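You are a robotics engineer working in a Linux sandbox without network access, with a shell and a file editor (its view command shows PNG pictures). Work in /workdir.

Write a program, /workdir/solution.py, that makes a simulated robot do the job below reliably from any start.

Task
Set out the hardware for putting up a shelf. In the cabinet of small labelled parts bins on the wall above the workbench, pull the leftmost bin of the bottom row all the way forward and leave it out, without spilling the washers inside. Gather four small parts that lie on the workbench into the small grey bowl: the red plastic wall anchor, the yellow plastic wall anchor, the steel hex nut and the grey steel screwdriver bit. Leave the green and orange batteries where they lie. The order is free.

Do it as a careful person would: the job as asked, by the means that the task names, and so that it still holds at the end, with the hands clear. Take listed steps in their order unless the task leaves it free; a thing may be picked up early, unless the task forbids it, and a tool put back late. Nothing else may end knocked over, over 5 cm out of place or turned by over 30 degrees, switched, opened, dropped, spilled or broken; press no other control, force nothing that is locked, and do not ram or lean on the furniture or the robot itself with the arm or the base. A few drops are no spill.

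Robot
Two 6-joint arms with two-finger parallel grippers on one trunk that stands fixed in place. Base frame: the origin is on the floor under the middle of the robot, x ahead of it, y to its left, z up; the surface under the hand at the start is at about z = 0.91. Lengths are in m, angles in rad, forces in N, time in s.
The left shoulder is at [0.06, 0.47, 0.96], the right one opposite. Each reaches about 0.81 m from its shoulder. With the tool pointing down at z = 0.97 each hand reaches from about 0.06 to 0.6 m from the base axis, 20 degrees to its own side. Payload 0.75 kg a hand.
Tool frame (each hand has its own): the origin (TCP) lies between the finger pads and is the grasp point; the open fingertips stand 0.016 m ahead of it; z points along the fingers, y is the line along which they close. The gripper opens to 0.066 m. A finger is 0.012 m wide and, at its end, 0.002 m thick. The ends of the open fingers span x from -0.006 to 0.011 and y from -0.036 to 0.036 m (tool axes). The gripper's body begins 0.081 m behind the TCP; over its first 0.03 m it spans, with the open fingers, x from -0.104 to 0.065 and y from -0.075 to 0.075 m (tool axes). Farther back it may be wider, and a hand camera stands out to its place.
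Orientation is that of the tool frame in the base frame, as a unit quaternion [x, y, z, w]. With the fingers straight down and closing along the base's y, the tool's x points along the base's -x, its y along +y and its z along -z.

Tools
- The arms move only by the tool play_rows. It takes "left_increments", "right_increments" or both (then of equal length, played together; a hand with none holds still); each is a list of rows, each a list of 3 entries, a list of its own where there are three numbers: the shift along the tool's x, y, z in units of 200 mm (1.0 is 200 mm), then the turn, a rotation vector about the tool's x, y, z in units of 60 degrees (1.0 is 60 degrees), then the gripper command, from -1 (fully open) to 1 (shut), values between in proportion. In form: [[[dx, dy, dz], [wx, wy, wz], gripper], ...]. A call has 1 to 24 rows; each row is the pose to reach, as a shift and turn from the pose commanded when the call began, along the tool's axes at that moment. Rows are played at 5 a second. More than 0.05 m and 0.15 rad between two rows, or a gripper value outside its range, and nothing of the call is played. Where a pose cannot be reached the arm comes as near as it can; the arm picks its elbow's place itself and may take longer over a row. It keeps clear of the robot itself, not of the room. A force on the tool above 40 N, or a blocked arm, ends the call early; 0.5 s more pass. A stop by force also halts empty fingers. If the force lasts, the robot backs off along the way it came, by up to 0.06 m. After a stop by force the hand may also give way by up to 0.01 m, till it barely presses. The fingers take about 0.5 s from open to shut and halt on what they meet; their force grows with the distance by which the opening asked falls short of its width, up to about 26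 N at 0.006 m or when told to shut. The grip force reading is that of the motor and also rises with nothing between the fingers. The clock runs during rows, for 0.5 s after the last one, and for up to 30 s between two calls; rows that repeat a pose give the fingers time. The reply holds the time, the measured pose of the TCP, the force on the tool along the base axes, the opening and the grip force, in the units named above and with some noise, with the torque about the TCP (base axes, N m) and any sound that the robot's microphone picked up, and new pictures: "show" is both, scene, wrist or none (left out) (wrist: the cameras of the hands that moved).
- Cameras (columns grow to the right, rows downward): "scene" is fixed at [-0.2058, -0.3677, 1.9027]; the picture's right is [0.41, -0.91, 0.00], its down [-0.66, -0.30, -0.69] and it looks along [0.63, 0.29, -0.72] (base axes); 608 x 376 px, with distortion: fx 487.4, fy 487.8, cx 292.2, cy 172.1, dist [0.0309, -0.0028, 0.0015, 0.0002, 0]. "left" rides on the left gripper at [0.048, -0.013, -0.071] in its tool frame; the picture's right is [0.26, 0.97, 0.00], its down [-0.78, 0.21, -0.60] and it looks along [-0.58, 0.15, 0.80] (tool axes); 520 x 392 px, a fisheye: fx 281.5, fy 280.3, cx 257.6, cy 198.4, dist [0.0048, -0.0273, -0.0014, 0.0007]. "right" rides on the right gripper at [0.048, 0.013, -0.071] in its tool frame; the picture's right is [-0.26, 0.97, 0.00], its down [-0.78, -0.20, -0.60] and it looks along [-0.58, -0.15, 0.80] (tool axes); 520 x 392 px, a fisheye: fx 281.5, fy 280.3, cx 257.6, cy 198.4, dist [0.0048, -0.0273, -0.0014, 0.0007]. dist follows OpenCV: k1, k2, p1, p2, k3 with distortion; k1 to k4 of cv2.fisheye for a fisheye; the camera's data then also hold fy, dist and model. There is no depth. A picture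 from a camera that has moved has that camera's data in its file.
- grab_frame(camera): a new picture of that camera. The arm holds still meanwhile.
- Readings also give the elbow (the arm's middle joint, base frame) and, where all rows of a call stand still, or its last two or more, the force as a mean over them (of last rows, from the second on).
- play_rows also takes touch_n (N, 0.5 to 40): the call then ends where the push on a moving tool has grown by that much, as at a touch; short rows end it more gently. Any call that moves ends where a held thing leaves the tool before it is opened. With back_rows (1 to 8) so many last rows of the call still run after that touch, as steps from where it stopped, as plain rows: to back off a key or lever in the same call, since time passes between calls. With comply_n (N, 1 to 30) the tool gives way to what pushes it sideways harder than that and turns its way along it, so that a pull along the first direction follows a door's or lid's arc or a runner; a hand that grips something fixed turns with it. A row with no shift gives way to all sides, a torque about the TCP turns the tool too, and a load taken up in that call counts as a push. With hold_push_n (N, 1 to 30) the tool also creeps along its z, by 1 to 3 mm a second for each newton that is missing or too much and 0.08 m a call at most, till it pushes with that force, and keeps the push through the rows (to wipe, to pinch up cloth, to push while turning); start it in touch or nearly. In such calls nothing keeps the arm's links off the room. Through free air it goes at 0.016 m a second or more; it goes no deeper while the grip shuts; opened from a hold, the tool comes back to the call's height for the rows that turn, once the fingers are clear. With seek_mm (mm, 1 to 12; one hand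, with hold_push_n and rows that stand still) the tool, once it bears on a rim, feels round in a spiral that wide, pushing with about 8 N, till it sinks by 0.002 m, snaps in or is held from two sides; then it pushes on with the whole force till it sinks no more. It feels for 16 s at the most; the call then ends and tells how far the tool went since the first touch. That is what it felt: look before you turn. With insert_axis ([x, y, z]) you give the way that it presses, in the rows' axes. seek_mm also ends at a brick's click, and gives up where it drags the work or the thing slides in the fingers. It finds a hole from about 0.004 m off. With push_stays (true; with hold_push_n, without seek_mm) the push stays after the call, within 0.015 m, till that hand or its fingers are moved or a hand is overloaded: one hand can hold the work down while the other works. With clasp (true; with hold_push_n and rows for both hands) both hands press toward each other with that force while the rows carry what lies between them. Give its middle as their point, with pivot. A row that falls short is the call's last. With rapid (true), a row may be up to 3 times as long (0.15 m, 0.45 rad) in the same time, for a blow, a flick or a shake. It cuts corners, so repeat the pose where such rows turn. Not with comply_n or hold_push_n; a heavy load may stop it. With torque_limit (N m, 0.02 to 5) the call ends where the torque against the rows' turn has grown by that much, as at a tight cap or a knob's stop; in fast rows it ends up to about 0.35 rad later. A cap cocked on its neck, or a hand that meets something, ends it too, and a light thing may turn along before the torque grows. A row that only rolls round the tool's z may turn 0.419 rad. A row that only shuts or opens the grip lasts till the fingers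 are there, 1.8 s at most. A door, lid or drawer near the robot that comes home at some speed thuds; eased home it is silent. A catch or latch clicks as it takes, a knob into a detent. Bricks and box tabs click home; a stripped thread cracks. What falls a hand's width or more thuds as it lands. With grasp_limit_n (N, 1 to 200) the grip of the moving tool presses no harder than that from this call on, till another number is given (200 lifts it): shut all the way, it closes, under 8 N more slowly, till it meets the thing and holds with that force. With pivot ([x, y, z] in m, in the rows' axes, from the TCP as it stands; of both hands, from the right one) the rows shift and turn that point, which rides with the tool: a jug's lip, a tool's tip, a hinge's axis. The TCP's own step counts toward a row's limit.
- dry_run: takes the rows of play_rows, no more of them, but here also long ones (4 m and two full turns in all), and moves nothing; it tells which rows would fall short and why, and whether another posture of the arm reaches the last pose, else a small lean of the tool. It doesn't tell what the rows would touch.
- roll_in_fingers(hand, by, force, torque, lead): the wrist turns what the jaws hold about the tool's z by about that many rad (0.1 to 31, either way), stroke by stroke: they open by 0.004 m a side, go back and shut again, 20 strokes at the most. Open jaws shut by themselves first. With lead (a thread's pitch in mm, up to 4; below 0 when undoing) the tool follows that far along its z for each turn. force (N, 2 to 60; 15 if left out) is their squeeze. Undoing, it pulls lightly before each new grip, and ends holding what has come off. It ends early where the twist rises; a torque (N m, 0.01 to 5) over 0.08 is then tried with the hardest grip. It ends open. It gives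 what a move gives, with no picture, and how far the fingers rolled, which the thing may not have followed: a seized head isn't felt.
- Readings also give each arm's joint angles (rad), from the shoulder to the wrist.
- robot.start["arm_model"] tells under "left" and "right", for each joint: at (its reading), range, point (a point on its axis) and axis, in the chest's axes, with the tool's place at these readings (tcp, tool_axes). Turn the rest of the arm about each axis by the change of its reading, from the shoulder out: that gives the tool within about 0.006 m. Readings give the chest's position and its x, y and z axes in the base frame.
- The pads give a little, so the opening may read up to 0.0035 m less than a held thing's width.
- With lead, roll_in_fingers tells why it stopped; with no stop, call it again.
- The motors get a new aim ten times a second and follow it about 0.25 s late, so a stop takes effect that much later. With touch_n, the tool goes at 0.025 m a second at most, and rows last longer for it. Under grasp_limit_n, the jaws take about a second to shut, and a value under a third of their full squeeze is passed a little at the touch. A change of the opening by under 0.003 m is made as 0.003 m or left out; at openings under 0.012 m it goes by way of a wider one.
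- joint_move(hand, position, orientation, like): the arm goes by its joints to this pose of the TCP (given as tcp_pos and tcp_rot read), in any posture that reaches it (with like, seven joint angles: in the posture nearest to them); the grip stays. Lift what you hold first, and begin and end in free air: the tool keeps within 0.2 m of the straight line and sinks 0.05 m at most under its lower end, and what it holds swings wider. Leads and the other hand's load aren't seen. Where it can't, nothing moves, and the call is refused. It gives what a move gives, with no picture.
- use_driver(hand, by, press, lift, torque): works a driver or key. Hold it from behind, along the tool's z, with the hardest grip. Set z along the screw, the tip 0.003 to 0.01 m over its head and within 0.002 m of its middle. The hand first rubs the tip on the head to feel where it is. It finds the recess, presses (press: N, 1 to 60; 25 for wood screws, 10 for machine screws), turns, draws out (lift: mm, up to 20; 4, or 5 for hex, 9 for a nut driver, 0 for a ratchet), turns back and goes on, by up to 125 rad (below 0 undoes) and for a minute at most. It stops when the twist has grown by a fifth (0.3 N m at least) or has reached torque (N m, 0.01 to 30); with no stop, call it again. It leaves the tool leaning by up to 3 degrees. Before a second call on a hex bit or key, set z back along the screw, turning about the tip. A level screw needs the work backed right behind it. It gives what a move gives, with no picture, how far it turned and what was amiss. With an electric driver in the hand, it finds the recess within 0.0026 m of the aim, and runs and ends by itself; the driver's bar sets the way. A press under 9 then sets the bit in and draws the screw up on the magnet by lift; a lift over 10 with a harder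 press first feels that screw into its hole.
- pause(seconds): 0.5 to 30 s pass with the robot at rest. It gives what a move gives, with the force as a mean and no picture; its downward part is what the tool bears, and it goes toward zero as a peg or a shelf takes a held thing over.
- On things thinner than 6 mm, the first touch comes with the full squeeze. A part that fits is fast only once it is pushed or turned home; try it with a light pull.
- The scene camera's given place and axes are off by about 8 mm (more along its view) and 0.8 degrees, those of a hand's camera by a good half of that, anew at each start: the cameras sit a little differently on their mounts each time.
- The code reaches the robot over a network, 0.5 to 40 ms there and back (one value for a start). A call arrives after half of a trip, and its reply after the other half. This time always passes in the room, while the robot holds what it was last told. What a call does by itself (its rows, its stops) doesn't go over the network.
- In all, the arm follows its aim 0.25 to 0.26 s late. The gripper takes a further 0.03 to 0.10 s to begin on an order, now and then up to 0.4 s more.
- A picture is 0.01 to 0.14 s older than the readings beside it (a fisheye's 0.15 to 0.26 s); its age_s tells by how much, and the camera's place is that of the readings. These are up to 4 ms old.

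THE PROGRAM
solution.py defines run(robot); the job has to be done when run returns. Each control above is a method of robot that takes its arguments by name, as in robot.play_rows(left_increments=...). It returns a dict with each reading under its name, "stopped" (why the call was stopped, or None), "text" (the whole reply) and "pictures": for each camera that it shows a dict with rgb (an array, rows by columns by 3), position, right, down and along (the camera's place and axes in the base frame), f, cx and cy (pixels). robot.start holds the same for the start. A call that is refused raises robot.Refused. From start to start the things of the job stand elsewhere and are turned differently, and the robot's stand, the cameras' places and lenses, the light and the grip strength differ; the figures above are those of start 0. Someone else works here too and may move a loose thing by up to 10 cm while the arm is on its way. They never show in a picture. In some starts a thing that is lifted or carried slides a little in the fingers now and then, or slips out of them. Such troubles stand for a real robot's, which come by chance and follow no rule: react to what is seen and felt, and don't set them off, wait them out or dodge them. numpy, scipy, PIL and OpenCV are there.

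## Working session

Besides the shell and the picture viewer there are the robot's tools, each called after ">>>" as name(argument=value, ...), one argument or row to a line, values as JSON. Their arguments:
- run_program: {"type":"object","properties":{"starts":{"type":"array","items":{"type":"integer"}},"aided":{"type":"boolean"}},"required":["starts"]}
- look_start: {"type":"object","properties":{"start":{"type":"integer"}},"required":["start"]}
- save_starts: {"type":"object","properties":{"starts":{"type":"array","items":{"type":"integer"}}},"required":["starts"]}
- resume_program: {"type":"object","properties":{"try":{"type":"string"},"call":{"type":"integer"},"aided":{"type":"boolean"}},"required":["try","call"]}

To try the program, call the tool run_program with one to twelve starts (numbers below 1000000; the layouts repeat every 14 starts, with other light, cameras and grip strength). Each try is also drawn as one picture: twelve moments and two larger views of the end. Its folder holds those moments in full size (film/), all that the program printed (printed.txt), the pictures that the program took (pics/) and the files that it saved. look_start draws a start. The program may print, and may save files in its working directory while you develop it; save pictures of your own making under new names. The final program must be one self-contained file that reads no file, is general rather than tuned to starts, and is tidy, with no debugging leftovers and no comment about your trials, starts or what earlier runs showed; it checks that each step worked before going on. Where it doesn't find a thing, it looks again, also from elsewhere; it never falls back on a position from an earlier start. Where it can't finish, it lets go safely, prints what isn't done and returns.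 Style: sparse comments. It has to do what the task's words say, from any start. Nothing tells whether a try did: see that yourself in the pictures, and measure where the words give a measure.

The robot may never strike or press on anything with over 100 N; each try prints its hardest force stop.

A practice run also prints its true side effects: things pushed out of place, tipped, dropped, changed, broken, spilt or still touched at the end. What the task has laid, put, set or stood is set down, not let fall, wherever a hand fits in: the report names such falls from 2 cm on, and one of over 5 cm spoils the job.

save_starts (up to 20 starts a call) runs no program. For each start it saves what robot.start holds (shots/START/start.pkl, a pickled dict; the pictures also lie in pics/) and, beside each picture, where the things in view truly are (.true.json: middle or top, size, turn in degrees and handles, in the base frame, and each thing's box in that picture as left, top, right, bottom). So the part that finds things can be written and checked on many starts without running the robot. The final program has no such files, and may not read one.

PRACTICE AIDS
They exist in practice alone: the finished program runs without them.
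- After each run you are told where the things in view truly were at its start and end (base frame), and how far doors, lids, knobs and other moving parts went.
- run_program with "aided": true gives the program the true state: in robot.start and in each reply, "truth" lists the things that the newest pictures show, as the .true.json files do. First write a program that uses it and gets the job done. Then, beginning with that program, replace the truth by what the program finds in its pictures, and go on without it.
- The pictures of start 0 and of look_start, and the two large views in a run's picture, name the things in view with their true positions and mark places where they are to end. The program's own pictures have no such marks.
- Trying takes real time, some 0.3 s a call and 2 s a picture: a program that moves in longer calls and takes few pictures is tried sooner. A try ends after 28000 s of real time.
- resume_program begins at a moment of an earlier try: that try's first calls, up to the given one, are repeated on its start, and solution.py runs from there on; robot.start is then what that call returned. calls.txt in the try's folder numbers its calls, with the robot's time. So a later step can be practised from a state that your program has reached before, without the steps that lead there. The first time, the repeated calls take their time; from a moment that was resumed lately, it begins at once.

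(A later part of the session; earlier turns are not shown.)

>>> run_program(
  starts=[2008,2009,2010,2011,2012,2013,2014],
)

```text
start 2008: the program ran to its end; ended at 357 s after 273 calls; force stops 0; side effects: none; picture: runs/028_start2008/film.png
truly, at the start (base frame, m): grommets drawer middle [0.826, -0.574, 1.146], slid to 0.0 (shut 0.0, open 0.09); wall anchor middle [0.402, 0.01, 0.914], turned -105.0 degrees; small bowl middle [0.364, -0.116, 0.937], turned -83.0 degrees; wall anchor middle [0.382, 0.101, 0.914], turned 137.0 degrees; hex nut middle [0.378, -0.43, 0.914], turned -85.0 degrees; driver bit middle [0.393, -0.218, 0.914], turned -99.0 degrees; dehydrator dial middle [0.528, 0.48, 1.12], turned to 0.0 degrees (shut 0.0, open 120.0); left bracket screw head middle [0.38, -0.75, 0.97], turned to 0.0 degrees (shut 0.0, open 360.0); AA battery middle [0.508, -0.331, 0.917], turned -16.0 degrees; AA battery middle [0.471, -0.28, 0.917], turned -66.0 degrees; top drying tray middle [0.642, 0.58, 1.029], slid to 0.0 (shut 0.0, open 0.2); empty can middle [0.635, -0.52, 0.975], turned -110.0 degrees; AA battery middle [0.519, -0.241, 0.917], turned 147.0 degrees; empty can middle [0.635, -0.61, 0.975], turned 30.0 degrees; middle drying tray middle [0.642, 0.58, 0.967], slid to 0.0 (shut 0.0, open 0.2); food dehydrator middle [0.685, 0.58, 1.01], turned -90.0 degrees
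truly, at the end (base frame, m): grommets drawer middle [0.736, -0.574, 1.146], slid to 0.09 (shut 0.0, open 0.09); wall anchor middle [0.36, -0.117, 0.921], turned -127.0 degrees; small bowl middle [0.364, -0.116, 0.937], turned -83.0 degrees; wall anchor middle [0.358, -0.106, 0.927], turned 152.0 degrees; hex nut middle [0.369, -0.13, 0.921], turned -36.0 degrees; driver bit middle [0.352, -0.11, 0.92], turned -39.0 degrees; dehydrator dial middle [0.528, 0.48, 1.12], turned to 0.0 degrees (shut 0.0, open 120.0); AA battery middle [0.508, -0.331, 0.917], turned -16.0 degrees; left bracket screw head middle [0.38, -0.75, 0.97], turned to 0.0 degrees (shut 0.0, open 360.0); AA battery middle [0.471, -0.28, 0.917], turned -66.0 degrees; left bracket screw middle [0.38, -0.75, 0.96], slid to 0.0 (shut 0.0, open 0.016); top drying tray middle [0.642, 0.58, 1.029], slid to 0.0 (shut 0.0, open 0.2); empty can middle [0.635, -0.52, 0.975], turned -110.0 degrees; AA battery middle [0.519, -0.241, 0.917], turned 147.0 degrees; middle drying tray middle [0.642, 0.58, 0.967], slid to 0.0 (shut 0.0, open 0.2); middle bracket screw middle [0.38, -0.81, 0.96], slid to 0.0 (shut 0.0, open 0.016)
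truly, parts that move: grommets drawer slides from 0 (shut) to 90 (open) mm: 0 at the start, 0 to 90 on the way, 90 at the end; dehydrator dial turns from 0 (shut) to 120 (open) degrees: 0 at the start, 0 to 0 on the way, 0 at the end; left bracket screw head turns from 0 (shut) to 360 (open) degrees: 0 at the start, 0 to 0 on the way, 0 at the end; top drying tray slides from 0 (shut) to 200 (open) mm: 0 at the start, 0 to 0 on the way, 0 at the end; middle drying tray slides from 0 (shut) to 200 (open) mm: 0 at the start, 0 to 0 on the way, 0 at the end; test key slides from 0 (shut) to 2 (open) mm: -0 at the start, -0 to -0 on the way, -0 at the end; left bracket screw slides from 0 (shut) to 16 (open) mm: 0 at the start, 0 to 0 on the way, 0 at the end; middle bracket screw slides from 0 (shut) to 16 (open) mm: 0 at the start, 0 to 0 on the way, 0 at the end
yellow anchor: the grasp missed
Done: the four parts are in the bowl and the bin is out.

start 2009: the program ran to its end; ended at 274 s after 208 calls; force stops 0; side effects: none; picture: runs/028_start2009/film.png
truly, at the start (base frame, m): grommets drawer middle [0.826, -0.474, 1.146], slid to 0.0 (shut 0.0, open 0.09); wall anchor middle [0.308, 0.105, 0.914], turned 168.0 degrees; small bowl middle [0.327, -0.097, 0.937], turned 1.0 degrees; wall anchor middle [0.397, 0.181, 0.914], turned 103.0 degrees; hex nut middle [0.38, -0.198, 0.914], turned 75.0 degrees; driver bit middle [0.282, -0.241, 0.914], turned 176.0 degrees; dehydrator dial middle [0.528, 0.58, 1.12], turned to 0.0 degrees (shut 0.0, open 120.0); left bracket screw head middle [0.38, -0.65, 0.97], turned to 0.0 degrees (shut 0.0, open 360.0); middle bracket screw head middle [0.38, -0.71, 0.97], turned to 0.0 degrees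 (shut 0.0, open 360.0); empty can middle [0.635, -0.51, 0.975], turned 30.0 degrees; empty can middle [0.635, -0.42, 0.975], turned -110.0 degrees; AA battery middle [0.508, -0.231, 0.917], turned -16.0 degrees; AA battery middle [0.471, -0.18, 0.917], turned -66.0 degrees; top drying tray middle [0.642, 0.68, 1.029], slid to 0.0 (shut 0.0, open 0.2); recycling crate middle [0.68, -0.51, 0.97], turned -90.0 degrees; middle drying tray middle [0.642, 0.68, 0.967], slid to 0.0 (shut 0.0, open 0.2)
truly, at the end (base frame, m): grommets drawer middle [0.736, -0.474, 1.146], slid to 0.09 (shut 0.0, open 0.09); wall anchor middle [0.32, -0.095, 0.928], turned -155.0 degrees; small bowl middle [0.327, -0.097, 0.937], turned 1.0 degrees; wall anchor middle [0.345, -0.089, 0.921], turned 39.0 degrees; hex nut middle [0.337, -0.106, 0.921], turned 87.0 degrees; driver bit middle [0.316, -0.092, 0.92], turned 148.0 degrees; dehydrator dial middle [0.528, 0.58, 1.12], turned to 0.0 degrees (shut 0.0, open 120.0); left bracket screw head middle [0.38, -0.65, 0.97], turned to 0.0 degrees (shut 0.0, open 360.0); middle bracket screw head middle [0.38, -0.71, 0.97], turned to 0.0 degrees (shut 0.0, open 360.0); empty can middle [0.635, -0.51, 0.975], turned 30.0 degrees; empty can middle [0.635, -0.42, 0.975], turned -110.0 degrees; AA battery middle [0.508, -0.231, 0.917], turned -16.0 degrees; top drying tray middle [0.642, 0.68, 1.029], slid to 0.0 (shut 0.0, open 0.2); AA battery middle [0.471, -0.18, 0.917], turned -66.0 degrees; middle drying tray middle [0.642, 0.68, 0.967], slid to 0.0 (shut 0.0, open 0.2); recycling crate middle [0.68, -0.51, 0.97], turned -90.0 degrees
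truly, parts that move: grommets drawer slides from 0 (shut) to 90 (open) mm: 0 at the start, 0 to 90 on the way, 90 at the end; dehydrator dial turns from 0 (shut) to 120 (open) degrees: 0 at the start, 0 to 0 on the way, 0 at the end; left bracket screw head turns from 0 (shut) to 360 (open) degrees: 0 at the start, 0 to 0 on the way, 0 at the end; middle bracket screw head turns from 0 (shut) to 360 (open) degrees: 0 at the start, 0 to 0 on the way, 0 at the end; top drying tray slides from 0 (shut) to 200 (open) mm: 0 at the start, 0 to 0 on the way, 0 at the end; middle drying tray slides from 0 (shut) to 200 (open) mm: 0 at the start, 0 to 0 on the way, 0 at the end; right bracket screw head turns from 0 (shut) to 360 (open) degrees: 0 at the start, 0 to 0 on the way, 0 at the end; test key slides from 0 (shut) to 2 (open) mm: -0 at the start, -0 to -0 on the way, -0 at the end
Done: the four parts are in the bowl and the bin is out.

start 2010: the program ran to its end; ended at 270 s after 201 calls; force stops 0; side effects: none; picture: runs/028_start2010/film.png
truly, at the start (base frame, m): grommets drawer middle [0.826, -0.474, 1.146], slid to 0.0 (shut 0.0, open 0.09); wall anchor middle [0.35, 0.077, 0.914], turned -162.0 degrees; small bowl middle [0.391, -0.067, 0.937], turned -17.0 degrees; wall anchor middle [0.369, 0.229, 0.914], turned 2.0 degrees; hex nut middle [0.289, -0.358, 0.914], turned -153.0 degrees; driver bit middle [0.311, -0.236, 0.914], turned -95.0 degrees; dehydrator dial middle [0.528, 0.58, 1.12], turned to 0.0 degrees (shut 0.0, open 120.0); middle bracket screw head middle [0.38, -0.71, 0.97], turned to 0.0 degrees (shut 0.0, open 360.0); right bracket screw head middle [0.38, -0.77, 0.954], turned to 0.0 degrees (shut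 0.0, open 360.0); empty can middle [0.635, -0.51, 0.975], turned 30.0 degrees; empty can middle [0.635, -0.42, 0.975], turned -110.0 degrees; AA battery middle [0.508, -0.231, 0.917], turned -16.0 degrees; AA battery middle [0.471, -0.18, 0.917], turned -66.0 degrees; top drying tray middle [0.642, 0.68, 1.029], slid to 0.0 (shut 0.0, open 0.2); recycling crate middle [0.68, -0.51, 0.97], turned -90.0 degrees; middle drying tray middle [0.642, 0.68, 0.967], slid to 0.0 (shut 0.0, open 0.2)
truly, at the end (base frame, m): grommets drawer middle [0.736, -0.474, 1.146], slid to 0.09 (shut 0.0, open 0.09); wall anchor middle [0.383, -0.062, 0.927], turned -149.0 degrees; small bowl middle [0.391, -0.067, 0.937], turned -17.0 degrees; wall anchor middle [0.401, -0.056, 0.925], turned 51.0 degrees; hex nut middle [0.402, -0.08, 0.921], turned -102.0 degrees; driver bit middle [0.382, -0.062, 0.92], turned -41.0 degrees; dehydrator dial middle [0.528, 0.58, 1.12], turned to 0.0 degrees (shut 0.0, open 120.0); left bracket screw head middle [0.38, -0.65, 0.97], turned to 0.0 degrees (shut 0.0, open 360.0); middle bracket screw head middle [0.38, -0.71, 0.97], turned to 0.0 degrees (shut 0.0, open 360.0); right bracket screw head middle [0.38, -0.77, 0.954], turned to 0.0 degrees (shut 0.0, open 360.0); empty can middle [0.635, -0.51, 0.975], turned 30.0 degrees; empty can middle [0.635, -0.42, 0.975], turned -110.0 degrees; AA battery middle [0.508, -0.231, 0.917], turned -16.0 degrees; AA battery middle [0.471, -0.18, 0.917], turned -66.0 degrees; top drying tray middle [0.642, 0.68, 1.029], slid to 0.0 (shut 0.0, open 0.2); recycling crate middle [0.68, -0.51, 0.97], turned -90.0 degrees
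truly, parts that move: grommets drawer slides from 0 (shut) to 90 (open) mm: 0 at the start, 0 to 90 on the way, 90 at the end; dehydrator dial turns from 0 (shut) to 120 (open) degrees: 0 at the start, 0 to 0 on the way, 0 at the end; middle bracket screw head turns from 0 (shut) to 360 (open) degrees: 0 at the start, 0 to 0 on the way, 0 at the end; right bracket screw head turns from 0 (shut) to 360 (open) degrees: 0 at the start, 0 to 0 on the way, 0 at the end; top drying tray slides from 0 (shut) to 200 (open) mm: 0 at the start, 0 to 0 on the way, 0 at the end; middle drying tray slides from 0 (shut) to 200 (open) mm: 0 at the start, 0 to 0 on the way, 0 at the end; test key slides from 0 (shut) to 2 (open) mm: -0 at the start, -0 to -0 on the way, -0 at the end; left bracket screw head turns from 0 (shut) to 360 (open) degrees: 0 at the start, 0 to 0 on the way, 0 at the end
Done: the four parts are in the bowl and the bin is out.

start 2011: the program ran to its end; ended at 277 s after 208 calls; force stops 0; side effects: none; picture: runs/028_start2011/film.png
truly, at the start (base frame, m): grommets drawer middle [0.826, -0.474, 1.146], slid to 0.0 (shut 0.0, open 0.09); wall anchor middle [0.279, 0.046, 0.914], turned -48.0 degrees; small bowl middle [0.386, -0.022, 0.937], turned -22.0 degrees; wall anchor middle [0.273, 0.236, 0.914], turned 48.0 degrees; hex nut middle [0.281, -0.345, 0.914], turned 122.0 degrees; driver bit middle [0.429, -0.267, 0.914], turned 53.0 degrees; dehydrator dial middle [0.528, 0.58, 1.12], turned to 0.0 degrees (shut 0.0, open 120.0); middle bracket screw head middle [0.38, -0.71, 0.97], turned to 0.0 degrees (shut 0.0, open 360.0); empty can middle [0.635, -0.51, 0.975], turned 30.0 degrees; empty can middle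 [0.635, -0.42, 0.975], turned -110.0 degrees; AA battery middle [0.508, -0.231, 0.917], turned -16.0 degrees; AA battery middle [0.471, -0.18, 0.917], turned -66.0 degrees; top drying tray middle [0.642, 0.68, 1.029], slid to 0.0 (shut 0.0, open 0.2); recycling crate middle [0.68, -0.51, 0.97], turned -90.0 degrees; middle drying tray middle [0.642, 0.68, 0.967], slid to 0.0 (shut 0.0, open 0.2)
truly, at the end (base frame, m): grommets drawer middle [0.736, -0.474, 1.146], slid to 0.09 (shut 0.0, open 0.09); wall anchor middle [0.377, -0.028, 0.925], turned 10.0 degrees; small bowl middle [0.386, -0.022, 0.937], turned -22.0 degrees; wall anchor middle [0.391, -0.016, 0.928], turned 31.0 degrees; hex nut middle [0.398, -0.032, 0.921], turned 145.0 degrees; driver bit middle [0.377, -0.014, 0.92], turned 143.0 degrees; dehydrator dial middle [0.528, 0.58, 1.12], turned to 0.0 degrees (shut 0.0, open 120.0); left bracket screw head middle [0.38, -0.65, 0.97], turned to 0.0 degrees (shut 0.0, open 360.0); middle bracket screw head middle [0.38, -0.71, 0.97], turned to 0.0 degrees (shut 0.0, open 360.0); empty can middle [0.635, -0.51, 0.975], turned 30.0 degrees; empty can middle [0.635, -0.42, 0.975], turned -110.0 degrees; AA battery middle [0.508, -0.231, 0.917], turned -16.0 degrees; flat washer middle [0.709, -0.474, 1.134], turned -180.0 degrees; top drying tray middle [0.642, 0.68, 1.029], slid to 0.0 (shut 0.0, open 0.2); AA battery middle [0.471, -0.18, 0.917], turned -66.0 degrees; recycling crate middle [0.68, -0.51, 0.97], turned -90.0 degrees
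truly, parts that move: grommets drawer slides from 0 (shut) to 90 (open) mm: 0 at the start, 0 to 90 on the way, 90 at the end; dehydrator dial turns from 0 (shut) to 120 (open) degrees: 0 at the start, 0 to 0 on the way, 0 at the end; middle bracket screw head turns from 0 (shut) to 360 (open) degrees: 0 at the start, 0 to 0 on the way, 0 at the end; top drying tray slides from 0 (shut) to 200 (open) mm: 0 at the start, 0 to 0 on the way, 0 at the end; middle drying tray slides from 0 (shut) to 200 (open) mm: 0 at the start, 0 to 0 on the way, 0 at the end; test key slides from 0 (shut) to 2 (open) mm: -0 at the start, -0 to -0 on the way, -0 at the end; workbench top drawer slides from 0 (shut) to 420 (open) mm: 0 at the start, 0 to 0 on the way, 0 at the end; left bracket screw head turns from 0 (shut) to 360 (open) degrees: 0 at the start, 0 to 0 on the way, 0 at the end
Done: the four parts are in the bowl and the bin is out.

start 2012: the program ran to its end; ended at 265 s after 201 calls; force stops 0; side effects: none; picture: runs/028_start2012/film.png
truly, at the start (base frame, m): grommets drawer middle [0.826, -0.474, 1.146], slid to 0.0 (shut 0.0, open 0.09); wall anchor middle [0.392, 0.11, 0.914], turned -149.0 degrees; small bowl middle [0.348, -0.002, 0.937], turned 75.0 degrees; wall anchor middle [0.334, 0.254, 0.914], turned -179.0 degrees; hex nut middle [0.413, -0.335, 0.914], turned 0.0 degrees; driver bit middle [0.33, -0.217, 0.914], turned 139.0 degrees; dehydrator dial middle [0.528, 0.58, 1.12], turned to 0.0 degrees (shut 0.0, open 120.0); left bracket screw head middle [0.38, -0.65, 0.97], turned to 0.0 degrees (shut 0.0, open 360.0); middle bracket screw head middle [0.38, -0.71, 0.97], turned to 0.0 degrees (shut 0.0, open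 360.0); empty can middle [0.635, -0.51, 0.975], turned 30.0 degrees; empty can middle [0.635, -0.42, 0.975], turned -110.0 degrees; AA battery middle [0.508, -0.231, 0.917], turned -16.0 degrees; AA battery middle [0.471, -0.18, 0.917], turned -66.0 degrees; top drying tray middle [0.642, 0.68, 1.029], slid to 0.0 (shut 0.0, open 0.2); recycling crate middle [0.68, -0.51, 0.97], turned -90.0 degrees; middle drying tray middle [0.642, 0.68, 0.967], slid to 0.0 (shut 0.0, open 0.2)
truly, at the end (base frame, m): grommets drawer middle [0.736, -0.474, 1.146], slid to 0.09 (shut 0.0, open 0.09); wall anchor middle [0.338, -0.006, 0.925], turned 152.0 degrees; small bowl middle [0.348, -0.002, 0.937], turned 75.0 degrees; wall anchor middle [0.356, 0.015, 0.925], turned -118.0 degrees; hex nut middle [0.358, -0.008, 0.921], turned 21.0 degrees; driver bit middle [0.336, 0.004, 0.92], turned 149.0 degrees; dehydrator dial middle [0.528, 0.58, 1.12], turned to 0.0 degrees (shut 0.0, open 120.0); left bracket screw head middle [0.38, -0.65, 0.97], turned to 0.0 degrees (shut 0.0, open 360.0); left bracket screw middle [0.38, -0.65, 0.96], slid to 0.0 (shut 0.0, open 0.016); middle bracket screw head middle [0.38, -0.71, 0.97], turned to 0.0 degrees (shut 0.0, open 360.0); middle bracket screw middle [0.38, -0.71, 0.96], slid to 0.0 (shut 0.0, open 0.016); right bracket screw head middle [0.38, -0.77, 0.954], turned to 0.0 degrees (shut 0.0, open 360.0); empty can middle [0.635, -0.51, 0.975], turned 30.0 degrees; empty can middle [0.635, -0.42, 0.975], turned -110.0 degrees; AA battery middle [0.508, -0.231, 0.917], turned -16.0 degrees; AA battery middle [0.471, -0.18, 0.917], turned -66.0 degrees
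truly, parts that move: grommets drawer slides from 0 (shut) to 90 (open) mm: 0 at the start, 0 to 90 on the way, 90 at the end; dehydrator dial turns from 0 (shut) to 120 (open) degrees: 0 at the start, 0 to 0 on the way, 0 at the end; left bracket screw head turns from 0 (shut) to 360 (open) degrees: 0 at the start, 0 to 0 on the way, 0 at the end; middle bracket screw head turns from 0 (shut) to 360 (open) degrees: 0 at the start, 0 to 0 on the way, 0 at the end; top drying tray slides from 0 (shut) to 200 (open) mm: 0 at the start, 0 to 0 on the way, 0 at the end; middle drying tray slides from 0 (shut) to 200 (open) mm: 0 at the start, 0 to 0 on the way, 0 at the end; test key slides from 0 (shut) to 2 (open) mm: -0 at the start, -0 to -0 on the way, -0 at the end; left bracket screw slides from 0 (shut) to 16 (open) mm: 0 at the start, 0 to 0 on the way, 0 at the end
Done: the four parts are in the bowl and the bin is out.

start 2013: the program ran to its end; ended at 365 s after 249 calls; force stops 0; side effects: none; picture: runs/028_start2013/film.png
truly, at the start (base frame, m): grommets drawer middle [0.826, -0.474, 1.146], slid to 0.0 (shut 0.0, open 0.09); wall anchor middle [0.289, 0.094, 0.914], turned 98.0 degrees; small bowl middle [0.368, -0.021, 0.937], turned 32.0 degrees; wall anchor middle [0.413, 0.246, 0.914], turned -149.0 degrees; hex nut middle [0.448, -0.231, 0.914], turned -33.0 degrees; driver bit middle [0.296, -0.177, 0.914], turned -89.0 degrees; dehydrator dial middle [0.528, 0.58, 1.12], turned to 0.0 degrees (shut 0.0, open 120.0); middle bracket screw head middle [0.38, -0.71, 0.97], turned to 0.0 degrees (shut 0.0, open 360.0); empty can middle [0.635, -0.51, 0.975], turned 30.0 degrees; empty can middle [0.635, -0.42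, 0.975], turned -110.0 degrees; AA battery middle [0.508, -0.231, 0.917], turned -16.0 degrees; AA battery middle [0.471, -0.18, 0.917], turned -66.0 degrees; top drying tray middle [0.642, 0.68, 1.029], slid to 0.0 (shut 0.0, open 0.2); recycling crate middle [0.68, -0.51, 0.97], turned -90.0 degrees; middle drying tray middle [0.642, 0.68, 0.967], slid to 0.0 (shut 0.0, open 0.2)
truly, at the end (base frame, m): grommets drawer middle [0.736, -0.474, 1.146], slid to 0.09 (shut 0.0, open 0.09); wall anchor middle [0.349, -0.022, 0.925], turned 30.0 degrees; small bowl middle [0.368, -0.021, 0.937], turned 32.0 degrees; wall anchor middle [0.36, -0.008, 0.925], turned 142.0 degrees; hex nut middle [0.377, -0.029, 0.921], turned -37.0 degrees; driver bit middle [0.363, -0.021, 0.92], turned -35.0 degrees; dehydrator dial middle [0.528, 0.58, 1.12], turned to 0.0 degrees (shut 0.0, open 120.0); left bracket screw head middle [0.38, -0.65, 0.97], turned to 0.0 degrees (shut 0.0, open 360.0); middle bracket screw head middle [0.38, -0.71, 0.97], turned to 0.0 degrees (shut 0.0, open 360.0); empty can middle [0.635, -0.51, 0.975], turned 30.0 degrees; empty can middle [0.635, -0.42, 0.975], turned -110.0 degrees; AA battery middle [0.508, -0.231, 0.917], turned -16.0 degrees; top drying tray middle [0.642, 0.68, 1.029], slid to 0.0 (shut 0.0, open 0.2); AA battery middle [0.471, -0.18, 0.917], turned -66.0 degrees; recycling crate middle [0.68, -0.51, 0.97], turned -90.0 degrees; middle drying tray middle [0.642, 0.68, 0.967], slid to 0.0 (shut 0.0, open 0.2)
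truly, parts that move: grommets drawer slides from 0 (shut) to 90 (open) mm: 0 at the start, 0 to 90 on the way, 90 at the end; dehydrator dial turns from 0 (shut) to 120 (open) degrees: 0 at the start, 0 to 0 on the way, 0 at the end; middle bracket screw head turns from 0 (shut) to 360 (open) degrees: 0 at the start, 0 to 0 on the way, 0 at the end; top drying tray slides from 0 (shut) to 200 (open) mm: 0 at the start, 0 to 0 on the way, 0 at the end; middle drying tray slides from 0 (shut) to 200 (open) mm: 0 at the start, 0 to 0 on the way, 0 at the end; right bracket screw head turns from 0 (shut) to 360 (open) degrees: 0 at the start, 0 to 0 on the way, 0 at the end; test key slides from 0 (shut) to 2 (open) mm: -0 at the start, -0 to -0 on the way, -0 at the end; workbench top drawer slides from 0 (shut) to 420 (open) mm: 0 at the start, 0 to 0 on the way, 0 at the end
yellow anchor: the move was cut short
Done: the four parts are in the bowl and the bin is out.

start 2014: the program ran to its end; ended at 270 s after 196 calls; force stops 0; side effects: none; picture: runs/028_start2014/film.png
truly, at the start (base frame, m): grommets drawer middle [0.826, -0.474, 1.146], slid to 0.0 (shut 0.0, open 0.09); wall anchor middle [0.345, 0.063, 0.914], turned -100.0 degrees; small bowl middle [0.329, -0.049, 0.937], turned -91.0 degrees; wall anchor middle [0.417, 0.315, 0.914], turned -102.0 degrees; hex nut middle [0.288, -0.327, 0.914], turned 98.0 degrees; driver bit middle [0.318, -0.271, 0.914], turned 168.0 degrees; dehydrator dial middle [0.528, 0.58, 1.12], turned to 0.0 degrees (shut 0.0, open 120.0); left bracket screw head middle [0.38, -0.65, 0.97], turned to 0.0 degrees (shut 0.0, open 360.0); middle bracket screw head middle [0.38, -0.71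, 0.97], turned to 0.0 degrees (shut 0.0, open 360.0); empty can middle [0.635, -0.51, 0.975], turned 30.0 degrees; empty can middle [0.635, -0.42, 0.975], turned -110.0 degrees; AA battery middle [0.508, -0.231, 0.917], turned -16.0 degrees; AA battery middle [0.471, -0.18, 0.917], turned -66.0 degrees; top drying tray middle [0.642, 0.68, 1.029], slid to 0.0 (shut 0.0, open 0.2); recycling crate middle [0.68, -0.51, 0.97], turned -90.0 degrees; middle drying tray middle [0.642, 0.68, 0.967], slid to 0.0 (shut 0.0, open 0.2)
truly, at the end (base frame, m): grommets drawer middle [0.736, -0.474, 1.146], slid to 0.09 (shut 0.0, open 0.09); wall anchor middle [0.323, -0.055, 0.924], turned -166.0 degrees; small bowl middle [0.329, -0.049, 0.937], turned -91.0 degrees; wall anchor middle [0.345, -0.036, 0.921], turned 131.0 degrees; hex nut middle [0.343, -0.058, 0.921], turned 152.0 degrees; driver bit middle [0.315, -0.047, 0.92], turned 149.0 degrees; dehydrator dial middle [0.528, 0.58, 1.12], turned to 0.0 degrees (shut 0.0, open 120.0); left bracket screw head middle [0.38, -0.65, 0.97], turned to 0.0 degrees (shut 0.0, open 360.0); middle bracket screw head middle [0.38, -0.71, 0.97], turned to 0.0 degrees (shut 0.0, open 360.0); empty can middle [0.635, -0.51, 0.975], turned 30.0 degrees; empty can middle [0.635, -0.42, 0.975], turned -110.0 degrees; AA battery middle [0.508, -0.231, 0.917], turned -16.0 degrees; AA battery middle [0.471, -0.18, 0.917], turned -66.0 degrees; top drying tray middle [0.642, 0.68, 1.029], slid to 0.0 (shut 0.0, open 0.2); recycling crate middle [0.68, -0.51, 0.97], turned -90.0 degrees; middle drying tray middle [0.642, 0.68, 0.967], slid to 0.0 (shut 0.0, open 0.2)
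truly, parts that move: grommets drawer slides from 0 (shut) to 90 (open) mm: 0 at the start, 0 to 90 on the way, 90 at the end; dehydrator dial turns from 0 (shut) to 120 (open) degrees: 0 at the start, 0 to 0 on the way, 0 at the end; left bracket screw head turns from 0 (shut) to 360 (open) degrees: 0 at the start, 0 to 0 on the way, 0 at the end; middle bracket screw head turns from 0 (shut) to 360 (open) degrees: 0 at the start, 0 to 0 on the way, 0 at the end; top drying tray slides from 0 (shut) to 200 (open) mm: 0 at the start, 0 to 0 on the way, 0 at the end; middle drying tray slides from 0 (shut) to 200 (open) mm: 0 at the start, 0 to 0 on the way, 0 at the end; test key slides from 0 (shut) to 2 (open) mm: -0 at the start, -0 to -0 on the way, -0 at the end; left bracket screw slides from 0 (shut) to 16 (open) mm: 0 at the start, 0 to 0 on the way, 0 at the end
Done: the four parts are in the bowl and the bin is out.
```

```bash
cd /workdir && cmp solution.py dev/main.py && echo same && wc -l solution.py && ls runs | tail -10
```

```text
same
965 solution.py
027_start1004
027_start1007
027_start1010
028_start2008
028_start2009
028_start2010
028_start2011
028_start2012
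028_start2013
028_start2014
```

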